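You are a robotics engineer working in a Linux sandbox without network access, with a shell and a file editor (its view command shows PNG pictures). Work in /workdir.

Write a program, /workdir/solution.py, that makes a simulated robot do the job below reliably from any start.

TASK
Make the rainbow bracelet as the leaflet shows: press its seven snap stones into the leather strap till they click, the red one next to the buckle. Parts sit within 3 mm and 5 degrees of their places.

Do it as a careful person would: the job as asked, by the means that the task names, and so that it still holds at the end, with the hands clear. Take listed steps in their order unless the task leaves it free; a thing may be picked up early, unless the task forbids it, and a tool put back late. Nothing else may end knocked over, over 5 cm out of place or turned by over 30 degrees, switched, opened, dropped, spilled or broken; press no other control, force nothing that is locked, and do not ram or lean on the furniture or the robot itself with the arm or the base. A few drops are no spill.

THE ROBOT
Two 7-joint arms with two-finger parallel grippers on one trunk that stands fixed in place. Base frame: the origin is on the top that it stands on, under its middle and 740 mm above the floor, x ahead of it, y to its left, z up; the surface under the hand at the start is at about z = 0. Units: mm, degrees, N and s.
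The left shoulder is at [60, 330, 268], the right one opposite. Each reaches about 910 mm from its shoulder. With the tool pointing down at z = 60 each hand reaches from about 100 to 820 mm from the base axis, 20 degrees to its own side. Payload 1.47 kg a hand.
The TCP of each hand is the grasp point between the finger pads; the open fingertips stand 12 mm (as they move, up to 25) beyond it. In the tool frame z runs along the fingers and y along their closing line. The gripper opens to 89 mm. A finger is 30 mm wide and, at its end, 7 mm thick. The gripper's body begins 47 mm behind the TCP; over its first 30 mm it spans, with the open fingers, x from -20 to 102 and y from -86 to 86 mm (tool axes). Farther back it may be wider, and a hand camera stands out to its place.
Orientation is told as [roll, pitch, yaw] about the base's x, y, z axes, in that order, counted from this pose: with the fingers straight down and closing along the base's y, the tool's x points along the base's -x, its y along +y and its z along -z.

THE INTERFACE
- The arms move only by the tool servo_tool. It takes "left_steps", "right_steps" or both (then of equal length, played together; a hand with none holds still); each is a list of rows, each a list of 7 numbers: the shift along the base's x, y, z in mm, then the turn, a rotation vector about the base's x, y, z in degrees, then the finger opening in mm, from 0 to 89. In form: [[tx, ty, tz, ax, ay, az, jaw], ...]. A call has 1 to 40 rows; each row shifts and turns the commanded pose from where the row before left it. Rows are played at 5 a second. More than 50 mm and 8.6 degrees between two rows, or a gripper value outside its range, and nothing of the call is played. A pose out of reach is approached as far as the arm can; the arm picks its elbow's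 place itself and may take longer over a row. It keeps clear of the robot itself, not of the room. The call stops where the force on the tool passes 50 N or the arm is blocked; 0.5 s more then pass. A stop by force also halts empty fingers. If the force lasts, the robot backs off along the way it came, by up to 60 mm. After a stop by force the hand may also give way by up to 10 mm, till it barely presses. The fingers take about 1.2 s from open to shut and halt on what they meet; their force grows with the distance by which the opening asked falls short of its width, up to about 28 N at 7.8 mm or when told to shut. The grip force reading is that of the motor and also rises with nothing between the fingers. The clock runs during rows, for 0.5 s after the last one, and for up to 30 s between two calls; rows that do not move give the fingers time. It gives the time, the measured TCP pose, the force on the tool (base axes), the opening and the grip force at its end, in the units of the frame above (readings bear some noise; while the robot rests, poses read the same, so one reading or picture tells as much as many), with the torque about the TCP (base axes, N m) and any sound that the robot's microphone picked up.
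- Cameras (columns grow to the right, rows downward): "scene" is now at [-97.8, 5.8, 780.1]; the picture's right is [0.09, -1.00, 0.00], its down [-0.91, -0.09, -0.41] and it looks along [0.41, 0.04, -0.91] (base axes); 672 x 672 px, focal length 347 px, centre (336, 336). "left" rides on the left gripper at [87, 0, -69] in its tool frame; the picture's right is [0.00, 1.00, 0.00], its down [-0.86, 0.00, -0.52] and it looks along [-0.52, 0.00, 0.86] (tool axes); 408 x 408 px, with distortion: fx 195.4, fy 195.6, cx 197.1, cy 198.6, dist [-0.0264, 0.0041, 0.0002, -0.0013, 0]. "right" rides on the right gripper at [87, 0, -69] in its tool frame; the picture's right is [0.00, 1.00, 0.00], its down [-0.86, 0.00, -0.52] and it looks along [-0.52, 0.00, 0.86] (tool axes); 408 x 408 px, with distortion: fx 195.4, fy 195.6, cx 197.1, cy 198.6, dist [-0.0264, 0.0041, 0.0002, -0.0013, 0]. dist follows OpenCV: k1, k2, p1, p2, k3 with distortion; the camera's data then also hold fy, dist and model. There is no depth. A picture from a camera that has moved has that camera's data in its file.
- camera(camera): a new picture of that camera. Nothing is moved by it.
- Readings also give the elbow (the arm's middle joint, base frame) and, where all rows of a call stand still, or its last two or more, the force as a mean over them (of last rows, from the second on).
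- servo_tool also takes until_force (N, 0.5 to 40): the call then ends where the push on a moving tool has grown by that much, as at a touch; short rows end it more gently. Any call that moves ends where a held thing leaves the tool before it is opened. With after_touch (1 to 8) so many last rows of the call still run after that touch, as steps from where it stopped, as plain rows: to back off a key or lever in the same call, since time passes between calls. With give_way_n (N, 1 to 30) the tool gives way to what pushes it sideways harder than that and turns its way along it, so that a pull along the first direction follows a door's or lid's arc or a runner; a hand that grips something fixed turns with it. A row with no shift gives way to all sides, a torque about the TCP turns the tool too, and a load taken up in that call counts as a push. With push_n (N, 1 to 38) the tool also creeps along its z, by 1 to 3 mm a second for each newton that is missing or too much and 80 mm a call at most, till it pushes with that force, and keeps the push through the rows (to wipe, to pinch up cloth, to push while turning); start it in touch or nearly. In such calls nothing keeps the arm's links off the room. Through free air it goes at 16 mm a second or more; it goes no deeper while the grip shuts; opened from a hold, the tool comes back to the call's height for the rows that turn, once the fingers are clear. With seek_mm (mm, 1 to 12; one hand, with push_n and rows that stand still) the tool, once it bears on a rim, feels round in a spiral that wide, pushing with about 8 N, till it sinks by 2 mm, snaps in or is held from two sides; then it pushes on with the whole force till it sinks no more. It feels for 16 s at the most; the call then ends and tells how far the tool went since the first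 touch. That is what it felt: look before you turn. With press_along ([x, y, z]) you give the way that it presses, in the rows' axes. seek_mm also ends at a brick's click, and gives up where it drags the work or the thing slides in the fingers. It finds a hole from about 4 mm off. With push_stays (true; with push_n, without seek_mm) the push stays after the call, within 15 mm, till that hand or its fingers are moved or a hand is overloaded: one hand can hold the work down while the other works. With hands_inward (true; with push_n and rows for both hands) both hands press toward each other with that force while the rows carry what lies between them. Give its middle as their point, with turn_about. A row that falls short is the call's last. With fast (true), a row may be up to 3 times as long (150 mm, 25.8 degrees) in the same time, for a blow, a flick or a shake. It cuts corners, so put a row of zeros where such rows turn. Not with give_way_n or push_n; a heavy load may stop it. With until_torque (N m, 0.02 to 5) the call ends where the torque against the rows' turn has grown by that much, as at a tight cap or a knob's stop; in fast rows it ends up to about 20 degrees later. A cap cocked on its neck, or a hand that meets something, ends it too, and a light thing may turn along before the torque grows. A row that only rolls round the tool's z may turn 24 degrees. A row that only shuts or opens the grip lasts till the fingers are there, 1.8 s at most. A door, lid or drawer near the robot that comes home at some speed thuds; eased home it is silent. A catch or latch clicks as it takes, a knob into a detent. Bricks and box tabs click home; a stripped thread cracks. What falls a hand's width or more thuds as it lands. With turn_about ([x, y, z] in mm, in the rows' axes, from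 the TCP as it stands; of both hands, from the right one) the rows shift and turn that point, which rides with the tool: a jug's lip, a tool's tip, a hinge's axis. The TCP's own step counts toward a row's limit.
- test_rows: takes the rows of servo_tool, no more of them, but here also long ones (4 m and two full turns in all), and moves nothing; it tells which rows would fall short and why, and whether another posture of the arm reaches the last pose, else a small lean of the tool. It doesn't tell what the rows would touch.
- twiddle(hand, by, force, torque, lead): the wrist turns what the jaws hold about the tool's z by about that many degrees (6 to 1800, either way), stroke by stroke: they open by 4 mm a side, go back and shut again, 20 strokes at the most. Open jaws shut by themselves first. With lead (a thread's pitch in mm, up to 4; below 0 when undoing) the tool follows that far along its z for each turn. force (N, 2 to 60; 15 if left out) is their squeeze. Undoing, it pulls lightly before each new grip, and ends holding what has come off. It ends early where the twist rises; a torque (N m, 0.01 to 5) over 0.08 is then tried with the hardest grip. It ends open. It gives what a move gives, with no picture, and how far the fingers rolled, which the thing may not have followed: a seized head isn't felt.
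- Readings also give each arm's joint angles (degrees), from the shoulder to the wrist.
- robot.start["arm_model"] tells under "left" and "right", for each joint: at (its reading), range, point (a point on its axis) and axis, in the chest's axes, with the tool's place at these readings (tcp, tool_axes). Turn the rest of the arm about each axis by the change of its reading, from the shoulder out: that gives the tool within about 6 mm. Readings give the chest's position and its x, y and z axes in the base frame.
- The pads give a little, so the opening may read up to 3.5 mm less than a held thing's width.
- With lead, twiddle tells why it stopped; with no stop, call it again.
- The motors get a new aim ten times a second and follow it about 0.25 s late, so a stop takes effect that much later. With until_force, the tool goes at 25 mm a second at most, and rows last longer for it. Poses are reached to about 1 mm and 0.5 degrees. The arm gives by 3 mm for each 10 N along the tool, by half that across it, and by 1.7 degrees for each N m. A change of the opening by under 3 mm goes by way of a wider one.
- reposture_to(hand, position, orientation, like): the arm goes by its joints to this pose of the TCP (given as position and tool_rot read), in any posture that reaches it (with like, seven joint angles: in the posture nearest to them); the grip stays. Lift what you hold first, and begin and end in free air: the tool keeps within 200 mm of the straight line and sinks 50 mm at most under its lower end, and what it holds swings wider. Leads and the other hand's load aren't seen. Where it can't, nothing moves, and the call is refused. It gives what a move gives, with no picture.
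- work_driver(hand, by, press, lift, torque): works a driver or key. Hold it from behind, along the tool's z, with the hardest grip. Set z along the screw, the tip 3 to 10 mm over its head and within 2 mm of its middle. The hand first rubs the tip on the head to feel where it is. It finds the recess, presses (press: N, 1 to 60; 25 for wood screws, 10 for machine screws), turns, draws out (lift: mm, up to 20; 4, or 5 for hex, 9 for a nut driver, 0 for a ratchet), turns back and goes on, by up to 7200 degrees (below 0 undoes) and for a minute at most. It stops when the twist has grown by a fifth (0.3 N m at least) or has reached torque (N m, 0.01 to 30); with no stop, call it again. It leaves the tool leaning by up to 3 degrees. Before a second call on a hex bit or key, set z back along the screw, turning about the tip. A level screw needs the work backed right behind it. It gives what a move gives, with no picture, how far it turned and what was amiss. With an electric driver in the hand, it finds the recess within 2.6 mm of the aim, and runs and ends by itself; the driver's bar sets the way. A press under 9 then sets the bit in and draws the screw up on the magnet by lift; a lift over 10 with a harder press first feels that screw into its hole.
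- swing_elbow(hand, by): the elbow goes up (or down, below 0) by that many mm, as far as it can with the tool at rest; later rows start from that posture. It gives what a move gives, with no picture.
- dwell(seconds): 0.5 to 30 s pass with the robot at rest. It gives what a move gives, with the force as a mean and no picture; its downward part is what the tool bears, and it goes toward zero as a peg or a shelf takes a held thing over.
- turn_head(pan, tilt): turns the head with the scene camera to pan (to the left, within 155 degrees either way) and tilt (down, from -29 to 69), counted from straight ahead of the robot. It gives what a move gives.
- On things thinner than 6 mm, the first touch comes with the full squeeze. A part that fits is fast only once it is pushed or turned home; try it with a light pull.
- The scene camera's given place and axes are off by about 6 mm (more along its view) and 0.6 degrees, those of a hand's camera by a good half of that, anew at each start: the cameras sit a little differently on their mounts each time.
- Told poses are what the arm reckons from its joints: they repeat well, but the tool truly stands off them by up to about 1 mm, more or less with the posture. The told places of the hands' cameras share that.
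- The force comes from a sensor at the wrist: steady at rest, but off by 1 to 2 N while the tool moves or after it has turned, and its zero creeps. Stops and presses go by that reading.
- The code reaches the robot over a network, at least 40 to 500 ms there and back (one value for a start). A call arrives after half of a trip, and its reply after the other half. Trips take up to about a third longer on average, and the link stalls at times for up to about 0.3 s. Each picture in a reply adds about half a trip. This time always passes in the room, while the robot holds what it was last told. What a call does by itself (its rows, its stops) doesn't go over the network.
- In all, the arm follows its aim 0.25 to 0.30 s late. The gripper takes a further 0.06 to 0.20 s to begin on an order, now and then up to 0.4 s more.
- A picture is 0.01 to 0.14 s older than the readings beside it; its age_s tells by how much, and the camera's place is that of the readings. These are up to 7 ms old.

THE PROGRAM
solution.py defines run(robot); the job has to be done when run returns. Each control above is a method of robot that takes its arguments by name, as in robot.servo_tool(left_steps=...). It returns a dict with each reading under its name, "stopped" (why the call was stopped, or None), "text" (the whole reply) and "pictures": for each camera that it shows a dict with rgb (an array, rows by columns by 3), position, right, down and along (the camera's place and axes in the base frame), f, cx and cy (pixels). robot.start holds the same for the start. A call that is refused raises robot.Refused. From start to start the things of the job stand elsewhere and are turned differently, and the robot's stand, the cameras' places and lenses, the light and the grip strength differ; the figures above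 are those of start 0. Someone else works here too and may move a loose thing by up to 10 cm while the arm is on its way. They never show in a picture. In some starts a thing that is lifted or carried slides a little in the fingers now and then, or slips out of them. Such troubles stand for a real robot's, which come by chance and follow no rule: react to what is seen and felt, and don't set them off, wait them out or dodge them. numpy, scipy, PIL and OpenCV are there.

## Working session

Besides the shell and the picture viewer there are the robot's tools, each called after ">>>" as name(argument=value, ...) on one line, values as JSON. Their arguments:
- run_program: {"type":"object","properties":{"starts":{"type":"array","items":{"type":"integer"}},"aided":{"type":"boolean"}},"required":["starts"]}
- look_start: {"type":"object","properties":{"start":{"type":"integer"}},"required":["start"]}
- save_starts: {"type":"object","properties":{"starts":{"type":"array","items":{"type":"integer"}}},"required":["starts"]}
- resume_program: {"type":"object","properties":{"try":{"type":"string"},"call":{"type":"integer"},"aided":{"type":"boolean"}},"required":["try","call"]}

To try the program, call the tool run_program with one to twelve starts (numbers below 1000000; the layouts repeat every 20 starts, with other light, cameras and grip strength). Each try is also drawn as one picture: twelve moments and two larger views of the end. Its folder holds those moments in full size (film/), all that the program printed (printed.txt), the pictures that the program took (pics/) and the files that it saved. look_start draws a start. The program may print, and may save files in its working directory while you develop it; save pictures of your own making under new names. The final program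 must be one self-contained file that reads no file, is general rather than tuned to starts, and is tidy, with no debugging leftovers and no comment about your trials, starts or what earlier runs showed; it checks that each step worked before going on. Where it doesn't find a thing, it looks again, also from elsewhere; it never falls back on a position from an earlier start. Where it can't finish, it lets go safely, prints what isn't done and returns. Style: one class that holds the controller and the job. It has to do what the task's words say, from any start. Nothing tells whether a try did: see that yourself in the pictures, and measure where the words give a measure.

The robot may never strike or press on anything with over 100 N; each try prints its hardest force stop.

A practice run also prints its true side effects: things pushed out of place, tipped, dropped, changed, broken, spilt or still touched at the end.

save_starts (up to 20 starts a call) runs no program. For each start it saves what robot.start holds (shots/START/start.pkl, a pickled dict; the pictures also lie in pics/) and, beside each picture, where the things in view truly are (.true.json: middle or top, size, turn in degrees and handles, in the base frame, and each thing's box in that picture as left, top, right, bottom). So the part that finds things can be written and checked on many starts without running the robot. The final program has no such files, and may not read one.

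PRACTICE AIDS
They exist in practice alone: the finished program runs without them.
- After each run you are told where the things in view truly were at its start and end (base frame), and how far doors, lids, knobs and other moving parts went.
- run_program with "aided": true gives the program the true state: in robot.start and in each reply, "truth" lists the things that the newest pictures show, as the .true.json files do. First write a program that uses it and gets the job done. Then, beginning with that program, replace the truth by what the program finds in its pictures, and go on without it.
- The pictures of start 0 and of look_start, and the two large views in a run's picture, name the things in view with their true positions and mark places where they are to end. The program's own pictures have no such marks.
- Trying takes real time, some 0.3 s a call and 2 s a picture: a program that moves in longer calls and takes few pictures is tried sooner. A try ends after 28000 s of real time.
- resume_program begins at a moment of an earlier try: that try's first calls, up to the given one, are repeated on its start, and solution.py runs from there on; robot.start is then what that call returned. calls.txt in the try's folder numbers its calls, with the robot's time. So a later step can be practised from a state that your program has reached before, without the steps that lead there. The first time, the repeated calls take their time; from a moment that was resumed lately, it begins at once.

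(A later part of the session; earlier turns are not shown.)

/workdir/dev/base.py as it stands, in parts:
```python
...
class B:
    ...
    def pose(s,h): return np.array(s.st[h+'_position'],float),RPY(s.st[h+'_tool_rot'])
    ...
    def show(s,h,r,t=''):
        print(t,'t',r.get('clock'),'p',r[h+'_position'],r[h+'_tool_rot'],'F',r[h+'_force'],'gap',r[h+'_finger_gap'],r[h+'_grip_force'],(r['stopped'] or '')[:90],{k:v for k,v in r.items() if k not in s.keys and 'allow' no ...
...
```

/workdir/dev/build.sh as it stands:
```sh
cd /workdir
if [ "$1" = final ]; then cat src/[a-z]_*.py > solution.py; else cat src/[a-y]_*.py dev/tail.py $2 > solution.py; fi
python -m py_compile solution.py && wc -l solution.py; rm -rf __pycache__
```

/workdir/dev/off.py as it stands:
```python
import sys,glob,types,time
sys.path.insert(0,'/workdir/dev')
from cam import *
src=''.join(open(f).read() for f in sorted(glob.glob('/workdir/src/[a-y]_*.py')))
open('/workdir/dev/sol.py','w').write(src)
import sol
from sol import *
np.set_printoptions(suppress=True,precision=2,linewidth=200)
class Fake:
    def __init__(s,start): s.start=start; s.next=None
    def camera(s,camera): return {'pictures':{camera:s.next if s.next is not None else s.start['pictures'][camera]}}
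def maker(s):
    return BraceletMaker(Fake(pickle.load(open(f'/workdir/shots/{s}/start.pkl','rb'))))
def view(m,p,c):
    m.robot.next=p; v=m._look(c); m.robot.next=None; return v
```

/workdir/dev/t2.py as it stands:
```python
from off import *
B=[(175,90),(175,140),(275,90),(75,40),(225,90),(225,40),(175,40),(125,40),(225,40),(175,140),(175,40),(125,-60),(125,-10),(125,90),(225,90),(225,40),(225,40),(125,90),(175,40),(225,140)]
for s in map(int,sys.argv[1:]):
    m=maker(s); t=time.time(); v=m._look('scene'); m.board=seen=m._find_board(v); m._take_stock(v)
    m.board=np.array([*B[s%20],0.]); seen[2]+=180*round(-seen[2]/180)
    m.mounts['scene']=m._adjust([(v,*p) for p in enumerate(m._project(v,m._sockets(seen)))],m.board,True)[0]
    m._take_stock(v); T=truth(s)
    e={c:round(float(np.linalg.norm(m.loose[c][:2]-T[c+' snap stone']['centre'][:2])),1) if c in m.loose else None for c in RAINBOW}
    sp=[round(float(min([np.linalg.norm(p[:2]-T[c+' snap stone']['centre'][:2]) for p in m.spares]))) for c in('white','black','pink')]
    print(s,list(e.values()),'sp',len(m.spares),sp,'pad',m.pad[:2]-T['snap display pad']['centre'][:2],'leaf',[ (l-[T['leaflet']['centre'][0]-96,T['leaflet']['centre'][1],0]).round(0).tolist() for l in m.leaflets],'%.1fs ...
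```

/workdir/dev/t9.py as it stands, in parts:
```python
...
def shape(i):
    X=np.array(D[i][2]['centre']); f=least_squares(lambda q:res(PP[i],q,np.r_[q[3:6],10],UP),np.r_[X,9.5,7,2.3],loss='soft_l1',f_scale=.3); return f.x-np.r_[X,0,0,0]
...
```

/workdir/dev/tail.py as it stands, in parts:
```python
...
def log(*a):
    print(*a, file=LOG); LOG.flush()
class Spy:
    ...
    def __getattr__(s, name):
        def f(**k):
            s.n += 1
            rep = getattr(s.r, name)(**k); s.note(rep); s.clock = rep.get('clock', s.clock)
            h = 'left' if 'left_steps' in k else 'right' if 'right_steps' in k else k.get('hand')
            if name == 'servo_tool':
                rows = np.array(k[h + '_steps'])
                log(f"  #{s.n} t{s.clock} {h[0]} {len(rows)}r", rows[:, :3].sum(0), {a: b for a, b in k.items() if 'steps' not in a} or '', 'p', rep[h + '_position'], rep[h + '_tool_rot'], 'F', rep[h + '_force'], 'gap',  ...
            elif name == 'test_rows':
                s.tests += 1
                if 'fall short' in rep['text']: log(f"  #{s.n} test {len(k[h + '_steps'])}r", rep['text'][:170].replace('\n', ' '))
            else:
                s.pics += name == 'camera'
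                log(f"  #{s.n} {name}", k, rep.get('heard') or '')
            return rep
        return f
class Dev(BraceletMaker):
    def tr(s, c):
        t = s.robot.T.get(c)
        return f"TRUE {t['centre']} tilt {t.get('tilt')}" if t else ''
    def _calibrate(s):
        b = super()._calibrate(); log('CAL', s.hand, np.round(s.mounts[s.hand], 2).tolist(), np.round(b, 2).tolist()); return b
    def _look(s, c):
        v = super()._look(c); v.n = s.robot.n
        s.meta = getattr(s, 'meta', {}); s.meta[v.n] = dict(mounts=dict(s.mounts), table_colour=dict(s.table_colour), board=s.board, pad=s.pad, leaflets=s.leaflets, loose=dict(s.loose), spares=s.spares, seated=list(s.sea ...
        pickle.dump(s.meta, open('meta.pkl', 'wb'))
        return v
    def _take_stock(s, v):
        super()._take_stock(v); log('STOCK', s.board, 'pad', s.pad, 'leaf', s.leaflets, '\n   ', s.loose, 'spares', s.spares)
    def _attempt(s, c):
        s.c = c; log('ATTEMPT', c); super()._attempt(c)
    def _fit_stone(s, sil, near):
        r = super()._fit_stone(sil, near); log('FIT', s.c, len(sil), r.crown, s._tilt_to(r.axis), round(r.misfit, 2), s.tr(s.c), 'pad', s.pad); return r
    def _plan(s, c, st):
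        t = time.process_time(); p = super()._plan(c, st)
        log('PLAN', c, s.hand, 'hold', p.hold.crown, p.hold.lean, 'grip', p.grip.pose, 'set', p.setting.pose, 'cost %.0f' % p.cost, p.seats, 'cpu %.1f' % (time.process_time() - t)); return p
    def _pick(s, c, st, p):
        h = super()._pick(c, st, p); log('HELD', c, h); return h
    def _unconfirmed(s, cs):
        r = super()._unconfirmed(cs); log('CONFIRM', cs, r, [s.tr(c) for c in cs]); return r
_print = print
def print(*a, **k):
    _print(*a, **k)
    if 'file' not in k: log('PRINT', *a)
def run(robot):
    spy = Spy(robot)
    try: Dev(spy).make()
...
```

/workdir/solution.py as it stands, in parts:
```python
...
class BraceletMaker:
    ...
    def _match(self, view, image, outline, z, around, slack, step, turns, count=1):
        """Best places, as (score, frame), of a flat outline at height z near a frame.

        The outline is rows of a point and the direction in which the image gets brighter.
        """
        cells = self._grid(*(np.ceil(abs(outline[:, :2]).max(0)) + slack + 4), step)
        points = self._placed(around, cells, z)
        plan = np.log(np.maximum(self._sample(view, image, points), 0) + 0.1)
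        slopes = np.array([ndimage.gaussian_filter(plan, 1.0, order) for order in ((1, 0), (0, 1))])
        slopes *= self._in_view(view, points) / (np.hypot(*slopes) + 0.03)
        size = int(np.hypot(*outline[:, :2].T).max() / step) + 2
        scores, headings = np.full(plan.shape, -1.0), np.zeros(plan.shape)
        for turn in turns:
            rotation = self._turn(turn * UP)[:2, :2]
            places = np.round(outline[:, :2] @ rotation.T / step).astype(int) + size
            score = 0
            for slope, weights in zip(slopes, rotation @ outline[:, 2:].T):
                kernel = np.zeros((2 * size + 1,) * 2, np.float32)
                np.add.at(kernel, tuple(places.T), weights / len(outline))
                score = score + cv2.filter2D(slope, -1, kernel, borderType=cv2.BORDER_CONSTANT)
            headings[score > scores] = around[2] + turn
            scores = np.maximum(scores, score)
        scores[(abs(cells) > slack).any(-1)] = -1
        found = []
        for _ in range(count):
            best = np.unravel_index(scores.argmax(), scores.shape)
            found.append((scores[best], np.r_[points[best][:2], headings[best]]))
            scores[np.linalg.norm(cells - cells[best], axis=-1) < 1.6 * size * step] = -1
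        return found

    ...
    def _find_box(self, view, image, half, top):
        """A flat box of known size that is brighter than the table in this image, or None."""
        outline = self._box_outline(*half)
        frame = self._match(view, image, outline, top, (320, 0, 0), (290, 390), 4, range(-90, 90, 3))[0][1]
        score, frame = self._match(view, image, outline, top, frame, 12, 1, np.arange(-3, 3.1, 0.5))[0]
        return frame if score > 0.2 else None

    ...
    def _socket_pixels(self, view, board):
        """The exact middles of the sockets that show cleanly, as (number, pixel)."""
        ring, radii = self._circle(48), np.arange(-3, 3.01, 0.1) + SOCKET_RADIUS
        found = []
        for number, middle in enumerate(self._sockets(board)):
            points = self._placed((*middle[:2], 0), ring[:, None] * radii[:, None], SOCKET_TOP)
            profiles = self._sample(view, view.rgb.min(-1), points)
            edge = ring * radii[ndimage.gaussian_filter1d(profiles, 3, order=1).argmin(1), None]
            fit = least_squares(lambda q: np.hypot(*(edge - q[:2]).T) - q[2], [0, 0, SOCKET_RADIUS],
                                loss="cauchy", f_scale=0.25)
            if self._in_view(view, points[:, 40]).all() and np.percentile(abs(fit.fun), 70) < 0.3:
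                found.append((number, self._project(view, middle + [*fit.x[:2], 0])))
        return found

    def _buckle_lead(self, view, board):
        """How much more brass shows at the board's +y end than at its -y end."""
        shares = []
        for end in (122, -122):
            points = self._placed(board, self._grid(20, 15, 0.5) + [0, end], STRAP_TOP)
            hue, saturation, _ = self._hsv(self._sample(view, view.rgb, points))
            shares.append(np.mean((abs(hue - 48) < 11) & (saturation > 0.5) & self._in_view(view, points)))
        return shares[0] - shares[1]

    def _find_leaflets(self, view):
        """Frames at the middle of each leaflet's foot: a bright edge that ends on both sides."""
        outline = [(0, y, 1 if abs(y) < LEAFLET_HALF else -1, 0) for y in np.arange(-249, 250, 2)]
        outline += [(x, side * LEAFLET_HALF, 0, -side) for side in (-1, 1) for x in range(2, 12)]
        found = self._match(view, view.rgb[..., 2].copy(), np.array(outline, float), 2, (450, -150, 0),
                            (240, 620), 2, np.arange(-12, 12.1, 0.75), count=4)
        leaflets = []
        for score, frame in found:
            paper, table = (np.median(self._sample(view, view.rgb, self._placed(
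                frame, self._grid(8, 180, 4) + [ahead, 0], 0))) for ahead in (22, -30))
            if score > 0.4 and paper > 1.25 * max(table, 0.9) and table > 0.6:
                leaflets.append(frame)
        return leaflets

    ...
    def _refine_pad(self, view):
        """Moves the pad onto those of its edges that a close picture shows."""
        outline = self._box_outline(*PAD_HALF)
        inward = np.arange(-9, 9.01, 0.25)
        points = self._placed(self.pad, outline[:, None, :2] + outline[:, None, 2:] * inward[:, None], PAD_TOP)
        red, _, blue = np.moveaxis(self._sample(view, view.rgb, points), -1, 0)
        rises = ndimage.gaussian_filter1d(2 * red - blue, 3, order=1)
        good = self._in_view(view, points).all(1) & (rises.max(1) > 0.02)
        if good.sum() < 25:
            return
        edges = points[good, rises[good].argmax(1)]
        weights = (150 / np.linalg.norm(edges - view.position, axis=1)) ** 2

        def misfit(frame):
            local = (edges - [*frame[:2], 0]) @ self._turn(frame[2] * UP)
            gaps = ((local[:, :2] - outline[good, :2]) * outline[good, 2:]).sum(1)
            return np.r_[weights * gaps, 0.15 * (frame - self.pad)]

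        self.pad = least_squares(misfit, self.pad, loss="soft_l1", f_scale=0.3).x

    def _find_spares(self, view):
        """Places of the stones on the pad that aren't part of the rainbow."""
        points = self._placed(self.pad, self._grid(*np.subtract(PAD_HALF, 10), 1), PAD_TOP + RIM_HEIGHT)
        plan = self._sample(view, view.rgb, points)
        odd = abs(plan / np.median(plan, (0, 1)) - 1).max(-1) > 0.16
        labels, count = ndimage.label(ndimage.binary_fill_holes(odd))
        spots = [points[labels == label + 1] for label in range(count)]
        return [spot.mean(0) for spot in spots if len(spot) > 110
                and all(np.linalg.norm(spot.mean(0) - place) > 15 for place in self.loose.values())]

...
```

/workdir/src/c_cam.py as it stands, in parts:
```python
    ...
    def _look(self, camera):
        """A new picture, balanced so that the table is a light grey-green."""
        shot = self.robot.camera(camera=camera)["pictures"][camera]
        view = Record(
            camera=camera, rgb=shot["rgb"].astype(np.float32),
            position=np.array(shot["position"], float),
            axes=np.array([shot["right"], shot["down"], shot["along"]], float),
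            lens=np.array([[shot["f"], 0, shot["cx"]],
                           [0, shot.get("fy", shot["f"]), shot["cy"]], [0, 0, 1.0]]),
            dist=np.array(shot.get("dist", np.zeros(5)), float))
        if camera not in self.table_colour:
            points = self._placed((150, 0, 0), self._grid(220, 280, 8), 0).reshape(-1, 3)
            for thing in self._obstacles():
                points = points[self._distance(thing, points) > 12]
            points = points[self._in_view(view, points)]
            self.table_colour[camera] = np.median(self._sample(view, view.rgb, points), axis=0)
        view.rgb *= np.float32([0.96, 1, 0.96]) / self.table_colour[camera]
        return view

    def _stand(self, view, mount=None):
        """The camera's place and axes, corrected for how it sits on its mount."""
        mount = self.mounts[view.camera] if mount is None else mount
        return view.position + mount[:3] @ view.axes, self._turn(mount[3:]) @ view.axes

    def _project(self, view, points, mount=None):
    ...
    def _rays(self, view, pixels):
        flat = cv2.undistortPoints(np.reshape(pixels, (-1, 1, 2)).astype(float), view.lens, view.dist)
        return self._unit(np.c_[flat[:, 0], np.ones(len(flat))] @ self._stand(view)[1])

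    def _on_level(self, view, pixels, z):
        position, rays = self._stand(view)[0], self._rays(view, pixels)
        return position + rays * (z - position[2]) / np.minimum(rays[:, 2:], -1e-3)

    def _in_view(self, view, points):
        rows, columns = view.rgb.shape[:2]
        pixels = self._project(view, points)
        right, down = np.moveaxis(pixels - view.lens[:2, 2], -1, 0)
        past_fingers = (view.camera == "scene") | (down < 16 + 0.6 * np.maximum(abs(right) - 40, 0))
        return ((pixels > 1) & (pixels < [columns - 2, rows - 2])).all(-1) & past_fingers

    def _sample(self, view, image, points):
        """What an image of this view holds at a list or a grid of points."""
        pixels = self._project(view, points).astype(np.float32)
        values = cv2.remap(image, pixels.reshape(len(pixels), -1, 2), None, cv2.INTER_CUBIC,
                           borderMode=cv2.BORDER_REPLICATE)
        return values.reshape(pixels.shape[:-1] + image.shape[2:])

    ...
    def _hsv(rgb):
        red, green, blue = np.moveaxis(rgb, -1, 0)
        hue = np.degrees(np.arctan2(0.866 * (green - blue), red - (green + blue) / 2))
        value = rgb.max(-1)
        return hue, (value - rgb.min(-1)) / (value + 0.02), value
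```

```bash
cd /workdir; cp -r src src_v1; cat > src/a_head.py <<'E'
"""Makes the rainbow bracelet: presses seven snap stones into the sockets of the strap.

Units are mm, degrees and N, in the base frame. A tool pose is [x, y, z, tilt about x,
tilt about y, yaw]; a flat frame is [x, y, heading]. A stone is given by its crown (the
middle of the circle where dome and rim meet) and its axis (from the stud to the dome).
A hold tells where the crown is in the tool's axes and how the tool leans against the
stone about the closing line. A step that doesn't work out raises RuntimeError.
"""
import itertools
import re
from collections import Counter
from types import SimpleNamespace as Record

import cv2
import numpy as np
from scipy import ndimage
from scipy.optimize import least_squares
from scipy.spatial.transform import Rotation
from scipy.special import expit

# The leaflet's order from the buckle on. Hue, its tolerance, saturation and brightness
# hold for a picture that is balanced on the table's colour.
RAINBOW = {
    "red": (1, 8, 0.76, 1.15),
    "orange": (20, 9, 0.80, 1.55),
    "yellow": (52, 14, 0.78, 1.7),
    "green": (121, 25, 0.56, 0.9),
    "teal": (177, 22, 0.62, 0.9),
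    "blue": (230, 17, 0.70, 1.1),
    "purple": (270, 21, 0.52, 0.9),
}

# Sizes of the kit's parts. A dome is an ellipsoid that is widest just over the crown.
STONE_RADIUS, RIM_HEIGHT = 10.0, 5.2
STUD_RADIUS, STUD_LENGTH = 2.7, 4.0
DOME_RADIUS, DOME_HEIGHT, DOME_WAIST, DOME_HALF_AXIS = 9.7, 6.8, 1.5, 6.3
SOCKET_RADIUS, HOLE_RADIUS, SOCKET_PITCH, SOCKET_TOP = 10.2, 3.5, 25.0, 21.7
BOARD_HALF, BOARD_TOP = (35.0, 150.0), 14.0
STRAP_HALF, STRAP_TOP = (12.5, 125.0), 17.0
CLAMP_HALF, CLAMP_TOP, CLAMP_OFFSET = (30.0, 6.0), 21.0, 97.5
BUCKLE_HALF, BUCKLE_TOP, BUCKLE_OFFSET = (19.0, 15.0), 20.0, 122.0
PAD_HALF, PAD_TOP = (50.0, 130.0), 8.0
LEAFLET_HALF, LEAFLET_TOP, LEAFLET_SLANT = 210.0, 265.0, 0.66

# The robot.
SHOULDERS = {"left": np.array([60.0, 330.0]), "right": np.array([60.0, -330.0])}
REST_POSES = {"left": np.array([300.0, 400, 340, 0, 0, 180]),
              "right": np.array([300.0, -400, 340, 0, 0, 180])}
WRIST_SPAN = (175.0, 710.0)  # level distances from its shoulder at which a wrist can stand
TOOL_DOWN = np.diag([-1.0, 1.0, -1.0])
AHEAD, ACROSS, UP = np.eye(3)
HAND_CAMERA = np.array([87.0, 0.0, -69.0])
TIP = 25.1  # from the TCP to the fingertips at small openings
JAW_OPEN, JAW_SHUT = 27.0, 0.0

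# The way of working.
HEAD_TURNS = ((0, 65), (25, 60), (-25, 60), (0, 48))
SEARCH_GRID = tuple(itertools.product((330, 170), (300, 90, -90, -300)))
APPROACH, HOVER, POISE = 55.0, 34.0, 9.0  # straight ways to a grip and down to a place
LEAST_ROOM = 1.5
GUARD_FORCE, TOUCH_FORCE, PRESS_FORCE = 6.0, 3.0, 11.0
PROBES = ((0, 0), (2, 0), (-2, 0), (0, 2), (0, -2), (4, 0), (-4, 0))  # in the tool's axes
MOST_MISFIT = 28.0  # square mm of a picture that a stone's model may leave unexplained
ATTEMPTS = 12


class BraceletMaker:
    """Finds the kit, plans grips and routes, and snaps the stones in one by one."""

    def __init__(self, robot):
        self.robot = robot
        self.state = dict(robot.start)
        self.heard = set()
        self.hand = "left"  # the hand at work; the other one rests
        self.jaw = JAW_OPEN
        self.mounts = {camera: np.zeros(6) for camera in ("scene", *SHOULDERS)}
        self.table_colour = {}
        self.board = None  # its y axis points to the buckle once a hand has seen it
        self.board_seen_by = {}
        self.pad = None
        self.leaflets = []
        self.bare_table = np.empty((0, 3))
        self.spares = []
        self.loose = {}  # where the stones lie that are still to be set
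        self.seated = []
        self.grip = None  # the pose in which the stone at hand is picked up
        self.failed_grips = []  # (hand, pose) of the goes at this stone that went wrong

E
cat > src/b_geom.py <<'E'
    # ---------------------------------------------------------------- geometry

    @staticmethod
    def _turn(vector):
        return Rotation.from_rotvec(vector, degrees=True).as_matrix()

    @staticmethod
    def _unit(vectors):
        return vectors / np.linalg.norm(vectors, axis=-1, keepdims=True)

    @staticmethod
    def _apart(first, second):
        """The level distance between places."""
        return np.linalg.norm(first[..., :2] - second[..., :2], axis=-1)

    @staticmethod
    def _wrap(angle):
        return (angle + 180) % 360 - 180

    @staticmethod
    def _heading(vectors):
        return np.degrees(np.arctan2(vectors[..., 1], vectors[..., 0]))

    @staticmethod
    def _slope(axis):
        """The angle between an axis and the vertical."""
        return np.degrees(np.arccos(np.clip(axis[..., 2], -1, 1)))

    def _tilt_to(self, axis):
        """The level rotation vector that turns the vertical into this axis."""
        level = np.cross(UP, axis) + [1e-12, 0, 0]
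        return self._unit(level) * self._slope(axis)[..., None]

    @staticmethod
    def _circle(count):
        angles = np.linspace(0, 2 * np.pi, count, endpoint=False)
        return np.c_[np.cos(angles), np.sin(angles)]

    @staticmethod
    def _grid(half_x, half_y, step):
        spans = [np.arange(-half, half + step / 2, step) for half in (half_x, half_y)]
        return np.stack(np.meshgrid(*spans, indexing="ij"), -1)

    def _placed(self, frame, points, z):
        """Points of a flat frame as points of the base frame at height z."""
        flat = np.asarray(points, float) @ self._turn(frame[2] * UP)[:, :2].T
        return flat + [frame[0], frame[1], z]

    def _sockets(self, board):
        """The sockets' top middles, from the buckle on."""
        along = SOCKET_PITCH * (len(RAINBOW) // 2 - np.arange(len(RAINBOW)))
        return self._placed(board, np.c_[0 * along, along], SOCKET_TOP)

    @staticmethod
    def _crown_height(axis):
        """The crown's height over the lowest point of a stone with this axis."""
        sine, cosine = np.hypot(axis[0], axis[1]), axis[2]
        return max((RIM_HEIGHT + STUD_LENGTH) * cosine + STUD_RADIUS * sine,
                   RIM_HEIGHT * max(cosine, 0) + STONE_RADIUS * sine,
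                   np.hypot(DOME_HEIGHT * min(cosine, 0), DOME_RADIUS * sine))

E
python - <<'E'
import re
p='/workdir/src/c_cam.py'; s=open(p).read()
s=s.replace('self.robot.camera(camera=camera)["pictures"]','self._call("camera", camera=camera)["pictures"]')
s=s.replace('''        flat = cv2.undistortPoints(np.reshape(pixels, (-1, 1, 2)).astype(float), view.lens, view.dist)
        return self._unit(np.c_[flat[:, 0], np.ones(len(flat))] @ self._stand(view)[1])

    def _on_level(self, view, pixels, z):
        position, rays = self._stand(view)[0], self._rays(view, pixels)
        return position + rays * (z - position[2]) / np.minimum(rays[:, 2:], -1e-3)
''','''        flat = cv2.undistortPoints(pixels[:, None].astype(float), view.lens, view.dist)
        return self._unit(np.c_[flat[:, 0], np.ones(len(flat))] @ self._stand(view)[1])
''')
s=s.replace('''        past_fingers = (view.camera == "scene") | (down < 16 + 0.6 * np.maximum(abs(right) - 40, 0))
        return ((pixels > 1) & (pixels < [columns - 2, rows - 2])).all(-1) & past_fingers
''','''        past_fingers = down < 16 + 0.6 * np.maximum(abs(right) - 40, 0)
        inside = ((pixels > 1) & (pixels < [columns - 2, rows - 2])).all(-1)
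        return inside & (past_fingers | (view.camera == "scene"))
''')
open(p,'w').write(s)
E
cat > src/d_find.py <<'E'
    # ---------------------------------------------------------------- finding the kit

    def _match(self, view, image, outline, z, around, slack, step, turns, count=1):
        """Best places, as (score, frame), of a flat outline at height z near a frame.

        The outline is rows of a point and the direction in which the image gets brighter.
        """
        cells = self._grid(*(np.ceil(abs(outline[:, :2]).max(0)) + slack + 4), step)
        points = self._placed(around, cells, z)
        plan = np.log(np.maximum(self._sample(view, image, points), 0) + 0.1)
        slopes = np.array([ndimage.gaussian_filter(plan, 1, order) for order in ((1, 0), (0, 1))])
        slopes *= self._in_view(view, points) / (np.hypot(*slopes) + 0.03)
        size = int(np.hypot(*outline[:, :2].T).max() / step) + 2
        scores, headings = np.full(plan.shape, -1.0), np.zeros(plan.shape)
        for turn in turns:
            rotation = self._turn(turn * UP)[:2, :2]
            places = np.round(outline[:, :2] @ rotation.T / step).astype(int) + size
            score = 0
            for slope, weights in zip(slopes, rotation @ outline[:, 2:].T):
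                kernel = np.zeros((2 * size + 1,) * 2, np.float32)
                np.add.at(kernel, tuple(places.T), weights / len(outline))
                score = score + cv2.filter2D(slope, -1, kernel, borderType=cv2.BORDER_CONSTANT)
            headings[score > scores] = around[2] + turn
            scores = np.maximum(scores, score)
        scores[(abs(cells) > slack).any(-1)] = -1
        found = []
        for _ in range(count):
            best = np.unravel_index(scores.argmax(), scores.shape)
            found.append((scores[best], np.r_[points[best][:2], headings[best]]))
            scores[self._apart(cells, cells[best]) < 1.6 * size * step] = -1
        return found

    @staticmethod
    def _box_outline(half_x, half_y):
        rows = []
        for sign in (-1, 1):
            rows += [(sign * half_x, y, -sign, 0) for y in np.arange(1 - half_y, half_y, 2)]
            rows += [(x, sign * half_y, 0, -sign) for x in np.arange(1 - half_x, half_x, 2)]
        return np.array(rows, float)

    def _find_box(self, view, image, half, top):
        """A flat box of known size that is brighter than the table in this image, or None."""
        sought = view, image, self._box_outline(*half), top
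        _, frame = self._match(*sought, (320, 0, 0), (290, 390), 4, range(-90, 90, 3))[0]
        score, frame = self._match(*sought, frame, 12, 1, np.arange(-3, 3.1, 0.5))[0]
        return frame if score > 0.2 else None

    def _find_board(self, view):
        """The wooden board by its outline, then exactly by its fittings; or None."""
        wood = np.maximum(view.rgb[..., 0] - view.rgb[..., 2], 0.25)
        frame = self._find_box(view, wood, BOARD_HALF, BOARD_TOP)
        return None if frame is None else self._find_fittings(view, frame, 10)

    def _find_fittings(self, view, near, slack):
        """The board's frame by the row of sockets between the two clamps, or None."""
        ring = self._circle(24)
        rows = [np.c_[middle[:2] + radius * ring, sign * ring]
                for middle in self._sockets((0, 0, 0))
                for radius, sign in ((SOCKET_RADIUS, -1), (HOLE_RADIUS, 1))]
        rows += [self._box_outline(*CLAMP_HALF) + [0, end * CLAMP_OFFSET, 0, 0] for end in (-1, 1)]
        score, frame = self._match(view, view.rgb.min(-1), np.vstack(rows), SOCKET_TOP,
                                   near, slack, 1, range(-4, 5))[0]
        return frame if score > 0.3 else None

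    def _socket_pixels(self, view, board):
        """The exact middles of the sockets that show cleanly, as (number, pixel)."""
        ring, radii = self._circle(48), np.arange(-3, 3.01, 0.1) + SOCKET_RADIUS
        found = []
        for number, middle in enumerate(self._sockets(board)):
            points = self._placed((*middle[:2], 0), ring[:, None] * radii[:, None], SOCKET_TOP)
            profiles = self._sample(view, view.rgb.min(-1), points)
            edge = ring * radii[ndimage.gaussian_filter1d(profiles, 3, order=1).argmin(1), None]
            fit = least_squares(lambda q, rim: self._apart(rim, q) - q[2], [0, 0, SOCKET_RADIUS],
                                loss="cauchy", f_scale=0.25, args=(edge,))
            if self._in_view(view, points).mean() > 0.98 and np.percentile(abs(fit.fun), 70) < 0.3:
                found.append((number, self._project(view, middle + [*fit.x[:2], 0])))
        return found

    def _buckle_lead(self, view, board):
        """How much more brass shows at the board's +y end than at its -y end."""
        shares = []
        for end in (BUCKLE_OFFSET, -BUCKLE_OFFSET):
            points = self._placed(board, self._grid(*BUCKLE_HALF, 0.5) + [0, end], STRAP_TOP)
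            hue, saturation, _ = self._hsv(self._sample(view, view.rgb, points))
            brass = (abs(hue - 48) < 11) & (saturation > 0.5)
            shares.append(np.mean(brass & self._in_view(view, points)))
        return shares[0] - shares[1]

    def _find_leaflets(self, view):
        """Frames at the middle of each leaflet's foot: a bright edge that ends on both sides."""
        outline = [(0, y, 1 if abs(y) < LEAFLET_HALF else -1, 0) for y in range(-249, 250, 2)]
        outline += [(x, side * LEAFLET_HALF, 0, -side) for side in (-1, 1) for x in range(2, 12)]
        found = self._match(view, view.rgb[..., 2].copy(), np.array(outline, float), 2,
                            (450, -150, 0), (240, 620), 2, np.arange(-12, 12.1, 0.75), count=4)
        leaflets = []
        for score, frame in found:
            strips = [self._placed(frame, self._grid(8, 180, 4) + [x, 0], 0) for x in (22, -30)]
            paper, table = (np.median(self._sample(view, view.rgb, strip)) for strip in strips)
            if score > 0.4 and paper > 1.25 * max(table, 0.9) and table > 0.6:
                leaflets.append(frame)
        return leaflets

    def _refine_pad(self, view):
        """Moves the pad onto those of its edges that a close picture shows."""
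        outline = self._box_outline(*PAD_HALF)
        across = outline[:, None, :2] + outline[:, None, 2:] * np.arange(-9, 9.01, 0.25)[:, None]
        points = self._placed(self.pad, across, PAD_TOP)
        red, _, blue = np.moveaxis(self._sample(view, view.rgb, points), -1, 0)
        rises = ndimage.gaussian_filter1d(2 * red - blue, 3, order=1)
        good = self._in_view(view, points).all(1) & (rises.max(1) > 0.02)
        if good.sum() < 25:
            return
        edges = points[good, rises[good].argmax(1)]
        weights = (150 / np.linalg.norm(edges - view.position, axis=1)) ** 2

        def misfit(frame):
            local = (edges - [*frame[:2], 0]) @ self._turn(frame[2] * UP)
            gaps = ((local[:, :2] - outline[good, :2]) * outline[good, 2:]).sum(1)
            return np.r_[weights * gaps, 0.15 * (frame - self.pad)]

        self.pad = least_squares(misfit, self.pad, loss="soft_l1", f_scale=0.3).x

    def _find_bare_table(self, view):
        """Points ahead of the robot with nothing but table round them."""
        points = self._placed((280, 0, 0), self._grid(200, 340, 5), 0)
        _, saturation, value = self._hsv(self._sample(view, cv2.blur(view.rgb, (3, 3)), points))
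        bare = (saturation < 0.2) & (abs(value - 0.95) < 0.35) & self._in_view(view, points)
        return points[ndimage.binary_erosion(bare, iterations=6)]

    # ---------------------------------------------------------------- finding stones

    def _find_spots(self, view, mask):
        """Round spots of a stone's size in a mask, but for those printed on a leaflet."""
        camera = self._stand(view)[0]
        contours, _ = cv2.findContours(np.uint8(mask), cv2.RETR_LIST, cv2.CHAIN_APPROX_NONE)
        for hull in [cv2.convexHull(contour) for contour in contours if len(contour) >= 8]:
            inside = cv2.fillConvexPoly(np.zeros(mask.shape, np.uint8), hull, 1) > 0
            rays = self._rays(view, np.argwhere(inside)[:, ::-1].copy())
            place = self._lying_at(camera, rays.mean(0))
            spread = np.sqrt(abs(np.linalg.eigvalsh(np.cov(rays.T))[1:]))
            narrow, wide = 2 * spread * np.linalg.norm(place - camera) / DOME_RADIUS
            filled = mask[inside].mean()
            if (0.6 < wide < 1.45 and narrow > 0.38 and filled > 0.6
                    and not self._behind_leaflet(camera, place)):
                yield Record(place=place, inside=inside,
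                             doubt=abs(wide - 1) + 0.5 * abs(narrow - 0.9) + 1 - filled)

    def _find_domes(self, view, colour, most_doubt):
        """Places of domes of this colour, the likeliest first."""
        own_hue, tolerance, own_saturation, own_value = RAINBOW[colour]
        hue, saturation, value = self._hsv(cv2.GaussianBlur(view.rgb, (0, 0), 0.6))
        off_hue = self._wrap(hue - own_hue) / tolerance
        mask = ((abs(off_hue) < 1) & (saturation > own_saturation - 0.22)
                & (value > own_value * (0.55 if view.camera == "scene" else 0.3)))
        spots = list(self._find_spots(view, mask))
        for spot in spots:
            spot.doubt += (abs(np.median(off_hue[spot.inside])) / 2
                           + 2 * max(own_saturation - np.median(saturation[spot.inside]), 0)
                           + max(1 - np.median(value[spot.inside]) / own_value, 0))
        spots.sort(key=lambda spot: spot.doubt)
        return [spot.place for spot in spots if spot.doubt < most_doubt]

    def _find_backs(self, view):
        """Places of bright discs off the strap, as an overturned stone shows one."""
        _, saturation, value = self._hsv(view.rgb)
        mask = (saturation < 0.25) & (value > 1.2 * ndimage.grey_opening(value, 25))
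        return [spot.place for spot in self._find_spots(view, mask)
                if spot.doubt < 0.6 and spot.place[2] < SOCKET_TOP + RIM_HEIGHT]

    def _find_spares(self, view):
        """Places of the stones on the pad that aren't part of the rainbow."""
        cells = self._grid(*np.subtract(PAD_HALF, STONE_RADIUS), 1)
        points = self._placed(self.pad, cells, PAD_TOP + RIM_HEIGHT)
        plan = self._sample(view, view.rgb, points)
        odd = abs(plan / np.median(plan, (0, 1)) - 1).max(-1) > 0.16
        labels, count = ndimage.label(ndimage.binary_fill_holes(odd))
        spots = [points[labels == label + 1] for label in range(count)]
        return [spot.mean(0) for spot in spots if len(spot) > 110
                and all(self._apart(spot.mean(0), place) > 15 for place in self.loose.values())]

    def _patch(self, view, colour, place, step=0.8):
        """Rays round a place, each with the share of it that has a stone's colour."""
        own_hue, tolerance, own_saturation, own_value = RAINBOW[colour]
        camera = self._stand(view)[0]
        points = place + self._grid(20, 20, step) @ np.linalg.svd([camera - place])[2][1:]
        hue, saturation, value = self._hsv(self._sample(view, view.rgb, points))
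        tint = (saturation / own_saturation * np.clip(value / own_value, 0, 1) ** 0.3
                * np.clip((tolerance + 3 - abs(self._wrap(hue - own_hue))) / 4, 0, 1))
        floor = np.clip(np.percentile(tint, 60) + 0.1, 0.3, 0.6)
        shares = ndimage.grey_closing(np.clip((tint - floor) / (0.55 - floor / 2), 0, 1), 7)
        seen = self._in_view(view, points)
        return Record(camera=camera, rays=self._unit(points[seen] - camera), step=step,
                      shares=shares[seen], area=shares[seen].sum() * step ** 2)

    def _mismatch(self, patch, crown, axis, blur):
        """For each ray of a patch, how a model of the dome differs from what it met."""
        distance = np.linalg.norm(patch.camera - crown)
        toward = (patch.camera - crown) / distance
        cosine = axis @ toward
        along = self._unit(axis - cosine * toward + 1e-9)
        sine = axis @ along
        high, wide = distance * np.array([along, np.cross(toward, along)]) @ patch.rays.T
        length = np.hypot(DOME_RADIUS * cosine, DOME_HALF_AXIS * sine)
        outward = np.hypot((high - DOME_WAIST * sine) / length, wide / DOME_RADIUS)
        in_dome = (1 - outward) * np.sqrt(length * DOME_RADIUS)
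        past_rim = high + cosine * np.sqrt(np.maximum(STONE_RADIUS ** 2 - wide ** 2, 0))
        return patch.step * (expit(np.minimum(in_dome + blur, past_rim) / 0.3) - patch.shares)

    def _fit(self, patches, shape, starts):
        """The stone that explains patches best; shape gives crown and axis for some values."""
        def gaps(values):
            return [self._mismatch(patch, *shape(values[1:]), values[0]) for patch in patches]

        fits = [least_squares(lambda q: np.concatenate([*gaps(q), 3 * q[:1], 0.1 * q[1:4]]),
                              np.r_[0, start], loss="soft_l1", f_scale=0.25, ftol=1e-4)
                for start in starts]
        best = min(fits, key=lambda fit: fit.cost).x
        crown, axis = shape(best[1:])
        return Record(crown=crown, axis=axis, misfits=[gap @ gap for gap in gaps(best)])

    def _fit_level(self, patches, crown, axis):
        """The same for a stone whose height and axis are known."""
        return self._fit(patches, lambda q: (crown + [*q, 0], axis), [(0, 0)])

    def _fit_stone(self, patches, near):
        """The stone, however it lies, that pictures from several sides agree on; or None."""
        tilts = [(0, 0), (3, 0), *self._circle(4)]
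        stone = self._fit(patches,
                          lambda q: (near + q[:3], self._turn(np.degrees([*q[3:], 0])) @ UP),
                          [(0, 0, -DOME_HEIGHT / 2, *tilt) for tilt in tilts])
        if max(stone.misfits) > MOST_MISFIT:
            worst = patches[np.argmax(stone.misfits)]
            others = [patch for patch in patches if patch is not worst]
            return self._fit_stone(others, near) if len(others) > 1 else None
        axis, levels = stone.axis, [0, PAD_TOP, BOARD_TOP, SOCKET_TOP]
        if self._slope(axis) < 12:
            axis, levels = UP, levels + [PAD_TOP - STUD_LENGTH, SOCKET_TOP + 1 - STUD_LENGTH]
        elif self._slope(axis) > 150:
            axis = -UP
        height = min(np.add(levels, self._crown_height(axis)) - stone.crown[2], key=abs)
        return self._fit_level(patches, stone.crown + UP * height * (abs(height) < 2.1), axis)

E
cat > src/e_world.py <<'E'
    # ---------------------------------------------------------------- what is on the table

    def _block(self, frame, half, top, offset=(0, 0), radius=0.0, slant=0.0):
        """An obstacle: an upright or slanting prism over a rectangle grown by a radius."""
        return Record(middle=self._placed(frame, offset, 0), axes=self._turn(frame[2] * UP),
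                      half=half, top=top, radius=radius, slant=slant)

    def _leaflet_block(self, frame):
        return self._block(frame, (90, LEAFLET_HALF), LEAFLET_TOP, (90, 0), 4, LEAFLET_SLANT)

    def _post(self, place, radius, top):
        return self._block((place[0], place[1], 0), (0, 0), top, radius=radius)

    @staticmethod
    def _distance(block, points):
        """The level distance of points from an obstacle, below zero inside it."""
        local = (points - block.middle) @ block.axes
        x = abs(local[..., 0] - block.slant * local[..., 2]) - block.half[0]
        y = abs(local[..., 1]) - block.half[1]
        outside = np.hypot(np.maximum(x, 0), np.maximum(y, 0))
        return outside + np.minimum(np.maximum(x, y), 0) - block.radius

    def _grounds(self):
        """What a stone may lie on besides the table, the highest first."""
        sizes = ((self.board, STRAP_HALF, STRAP_TOP), (self.board, BOARD_HALF, BOARD_TOP),
                 (self.pad, PAD_HALF, PAD_TOP))
        return [self._block(*size) for size in sizes if size[0] is not None]

    def _lying_at(self, origin, ray):
        """Where on a ray the dome of a stone would be that lies on something."""
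        def over(level):
            return origin + ray * (level + 12 - origin[2]) / min(ray[2], -1e-3)

        return next((over(ground.top) for ground in self._grounds()
                     if self._distance(ground, over(ground.top)) < -6), over(0))

    def _behind_leaflet(self, camera, place):
        sight = np.linspace(place, camera, 100)
        sight = sight[sight[:, 2] < LEAFLET_TOP]
        return any(self._distance(self._leaflet_block(frame), sight).min() < 0
                   for frame in self.leaflets)

    def _obstacles(self, without=None):
        """Everything known to stand on the table, but for one loose stone."""
        stones = self.spares + [place for colour, place in self.loose.items() if colour != without]
        things = [self._post(place, STONE_RADIUS + 2, place[2] + 6) for place in stones]
        things += [self._leaflet_block(frame) for frame in self.leaflets] + self._grounds()
        if self.board is not None:
            things.append(self._block(self.board, BUCKLE_HALF, BUCKLE_TOP, (0, BUCKLE_OFFSET)))
            things += [self._block(self.board, CLAMP_HALF, CLAMP_TOP, (0, end * CLAMP_OFFSET))
                       for end in (-1, 1)]
            for colour, socket in zip(RAINBOW, self._sockets(self.board)):
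                filled = (RIM_HEIGHT + DOME_HEIGHT) * (colour in self.seated)
                things.append(self._post(socket, STONE_RADIUS, SOCKET_TOP + filled))
        return things

    def _gripper(self):
        """Points on the hand in the tool's axes, each with the extra room that it is given."""
        points = [(x, side * y, TIP - back, back / 12)
                  for back, thickness in ((0, 7), (10, 13), (25, 15), (40, 28), (55, 42))
                  for x in np.linspace(-15, 15, 7 if back < 20 else 3) for side in (-1, 1)
                  for y in np.linspace(STONE_RADIUS, JAW_OPEN / 2 + thickness, 3)]
        points += [(x, y, z, 8) for x in (-20, 40, 102) for y in (-56, 0, 56) for z in (-47, -90)]
        points += [(46 * x, 56 * y, z, 8)
                   for x, y in self._circle(12) for z in range(-80, -300, -50)]
        return np.array(points)

    def _room(self, poses, things, headroom=0.9):
        """For each pose, the least level gap between the hand and what is as high as it."""
        hand = self._gripper()
        points = poses[:, None, :3] + hand[:, :3] @ self._axes(poses).transpose(0, 2, 1)
        extra = np.broadcast_to(hand[:, 3], points.shape[:2])
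        heights = points[..., 2] - extra - headroom
        gaps = np.where(heights < 0, -99.0, 99.0)
        for thing in things:
            low = heights < thing.top
            gaps[low] = np.minimum(gaps[low], self._distance(thing, points[low]) - extra[low])
        return gaps.min(1)

E
cat > src/f_move.py <<'E'
    # ---------------------------------------------------------------- poses and routes

    def _axes(self, poses):
        """The tool's axes, as columns."""
        return self._turn(poses[..., 3:] * [1, 1, 0]) @ self._turn(poses[..., 3:] * UP) @ TOOL_DOWN

    def _easy_yaw(self, hand, positions):
        """The yaw at which the last wrist joint is in the middle of its range."""
        return self._heading(positions[..., :2] - SHOULDERS[hand]) + 180

    def _poses(self, hand, positions, axes, twist=0.0):
        """Poses whose yaw is wound so that the last wrist joint is nearest to a twist."""
        tilts = self._tilt_to(-axes[..., 2])
        spun = self._turn(-tilts) @ axes @ TOOL_DOWN
        near = self._easy_yaw(hand, positions) + twist
        yaws = near + self._wrap(self._heading(spun[..., 0]) - near)
        return np.concatenate([positions, tilts[..., :2], yaws[..., None]], -1)

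    def _reading(self, name):
        return np.array(self.state[f"{self.hand}_{name}"], float)

    def _here(self):
        turn = Rotation.from_euler("xyz", self._reading("tool_rot"), degrees=True).as_matrix()
        twist = self._reading("joint angles")[6] * np.sign(SHOULDERS[self.hand][1])
        return self._poses(self.hand, self._reading("position"), turn @ TOOL_DOWN, twist)

    @staticmethod
    def _shifted(poses, shift):
        return np.concatenate([poses[..., :3] + shift, poses[..., 3:]], -1)

    def _backed(self, poses, distance):
        return self._shifted(poses, -distance * self._axes(poses)[..., 2])

    def _lifted(self, pose):
        """The pose straight over this one at which a held stone passes over all others."""
        tips = self._backed(pose, -TIP)[2]
        return self._shifted(pose, UP * max(SOCKET_TOP + HOVER - tips, 10))

    def _span(self, hand, poses):
        return self._apart(self._backed(poses, 250), SHOULDERS[hand])

    def _strain(self, hand, poses):
        """A cost that grows toward the ends of an arm's reach and with the tool's tilt."""
        span = self._span(hand, poses)
        inner, outer = span - WRIST_SPAN[0], WRIST_SPAN[1] - span
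        twist = abs(poses[..., 5] - self._easy_yaw(hand, poses))
        tilt = np.linalg.norm(poses[..., 3:5], axis=-1)
        cost = (0.6 * np.maximum(50 - inner, 0) + 0.3 * np.maximum(130 - outer, 0) + 0.1 * tilt
                + 0.5 * np.maximum(tilt - 40, 0) + 0.2 * np.maximum(twist - 125, 0))
        return np.where((inner > 0) & (outer > 0) & (twist < 165) & (tilt < 66), cost, np.inf)

    @staticmethod
    def _path(waypoints, step, turn=8.0):
        """Poses from the first waypoint to the last, no more than a step and a turn apart."""
        poses = [waypoints[0]]
        for start, end in zip(waypoints, waypoints[1:]):
            change = end - start
            count = max(np.linalg.norm(change[:3]) / step,
                        (np.hypot(*change[3:5]) + abs(change[5])) / turn)
            poses += list(np.linspace(start, end, int(np.ceil(count)) + 1)[1:])
        return np.array(poses)

    def _rows(self, path):
        axes = self._axes(path)
        turns = Rotation.from_matrix(axes[1:] @ axes[:-1].transpose(0, 2, 1))
        return np.c_[np.diff(path[:, :3], axis=0), turns.as_rotvec(degrees=True),
                     np.full(len(turns), self.jaw)].tolist()

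    def _routes(self, start, goal):
        """Waypoints of free ways to a goal: as low as may be, and well ahead of the trunk."""
        things = self._obstacles()
        for ahead in (150, 220, 290):
            for height in (0, 120, 170, 240, 340):
                ends = np.array([start, goal])
                ends[:, 2] = np.maximum(ends[:, 2], height)
                vias = ends.copy()
                vias[:, 0] = np.maximum(vias[:, 0], ahead)
                route = [ends[0], *vias, ends[1], goal]
                path = self._path(route, 15)
                spans = self._span(self.hand, path)
                if (spans.min() > min(WRIST_SPAN[0] + 15, spans[0] - 2, spans[-1] - 2)
                        and self._room(path, things, 11).min() > -3):
                    yield route
                    break

    def _reachable(self, waypoints):
        rows = self._rows(self._path([self._here(), *waypoints], 400, 60))
        return "fall short" not in self._call("test_rows", **{f"{self.hand}_steps": rows})["text"]

    # ---------------------------------------------------------------- moving

    def _call(self, control, **arguments):
        """Uses a control of the robot, and keeps its readings and the sounds it heard."""
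        reply = getattr(self.robot, control)(**arguments)
        self.state.update(reply)
        self.heard.update(re.findall("snap|pop", str(reply.get("heard"))))
        return reply

    def _servo(self, rows, **options):
        """Plays rows with the hand at work and gives the reason for a stop."""
        return self._call("servo_tool", **{f"{self.hand}_steps": rows}, **options)["stopped"]

    def _nudge(self, shift, count=1, **options):
        return self._servo([[*map(float, shift), 0, 0, 0, self.jaw]] * count, **options)

    def _drive(self, waypoints, step=35.0, **options):
        path = self._path([self._here(), *waypoints], step)
        for first in range(0, len(path) - 1, 40):
            stopped = self._servo(self._rows(path[first:first + 41]), **options)
            if stopped:
                raise RuntimeError(stopped)

    def _travel(self, goal):
        """Takes the hand through free air to a pose; tells whether there was a way."""
        for route in self._routes(self._here(), goal):
            if self._reachable(route):
                self._drive(route)
                return True
        return False

    def _creep(self, goal):
        """Goes gently to a pose nearby and works off what the joints' friction leaves."""
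        self._drive([goal], step=5, until_force=GUARD_FORCE)
        for _ in range(5):
            error = goal[:3] - self._reading("position")
            if abs(error).max() < 0.6:
                return
            self._nudge(0.8 * np.clip(error, -2.5, 2.5))
        if abs(goal[:3] - self._reading("position")).max() > 2:
            raise RuntimeError("the arm stays short of its goal")

    def _rise(self, height):
        self._nudge(UP * height / 4, 4)

    def _set_jaw(self, jaw):
        self.jaw = jaw
        self._nudge((0, 0, 0))

    def _holds_rim(self):
        return abs(self._reading("finger_gap") - 2 * STONE_RADIUS) < 1.5

    def _rest(self):
        """Takes the hand out of the scene camera's and the other hand's way."""
        goal = REST_POSES[self.hand]
        if abs(self._here() - goal).max() < 10 or self._travel(goal):
            return
        high = self._here()
        high[[0, 2]] = max(high[0], 150), goal[2] + 30
        self._servo(self._rows(self._path([self._here(), high], 35)))
        self._call("reposture_to", hand=self.hand, position=goal[:3].tolist(),
                   orientation=goal[3:].tolist())

    def _use(self, hand):
        if hand != self.hand:
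            self._rest()
            self.hand = hand
        self.board = self.board_seen_by.get(hand, self.board)

    def _handiest(self, place, hands=None):
        """The hands with a calibrated camera, first the one to work at a place."""
        def cost(hand):
            failures = sum(other == hand for other, _ in self.failed_grips)
            return (abs(self._apart(place, SHOULDERS[hand]) - 370)
                    + 110 * (hand != self.hand) + 80 * failures)

        return sorted(hands or self.board_seen_by, key=cost)

E
cat > src/g_see.py <<'E'
    # ---------------------------------------------------------------- looking round

    def _close_views(self, place, spot=(0, 125, 62)):
        """Pictures from ever new sides, with a place at a spot beside the tool's middle."""
        outward = np.cross(UP, self._unit(np.r_[place[:2] - SHOULDERS[self.hand], 0]))
        choices = np.array(list(itertools.product((0, 15, 28), range(0, 360, 10),
                                                  {spot[1], -spot[1]})))
        axes = self._turn(choices[:, :1] * outward) @ self._turn(choices[:, 1:2] * UP) @ TOOL_DOWN
        positions = place - axes @ [spot[0], 0, spot[2]] - axes[..., 1] * choices[:, 2:]
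        poses = self._poses(self.hand, positions, axes)
        sights = positions + axes @ HAND_CAMERA - place
        slopes, sides = self._slope(self._unit(sights)), self._heading(sights)
        costs = (self._strain(self.hand, poses) + abs(slopes - slopes[0])
                 + 0.3 * np.maximum(130 - place[0] - sights[:, 0], 0))
        things = self._obstacles()
        costs[self._room(poses, things, 12) < 4] = np.inf
        beams = place + sights[:, None] * np.linspace(0.08, 0.3, 6)[:, None]
        for thing in things:
            if self._distance(thing, place) > 0:
                hidden = (self._distance(thing, beams) < 8) & (beams[..., 2] - 12 < thing.top)
                costs += 25 * hidden.any(1)
        while np.isfinite(costs).any():
            best = np.argmin(costs + 0.03 * abs(poses[:, 5] - self._here()[5]))
            costs[best] = np.inf
            if self._travel(poses[best]):
                costs[abs(self._wrap(sides - sides[best])) < 75] = np.inf
                self._call("dwell", seconds=0.5)
                yield self._look(self.hand)

    def _adjust(self, sightings, board, board_known=False):
        """The camera's mount and the board that explain sightings (view, socket, pixel)."""
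        def misfit(q):
            sockets = self._sockets(board if board_known else q[6:])
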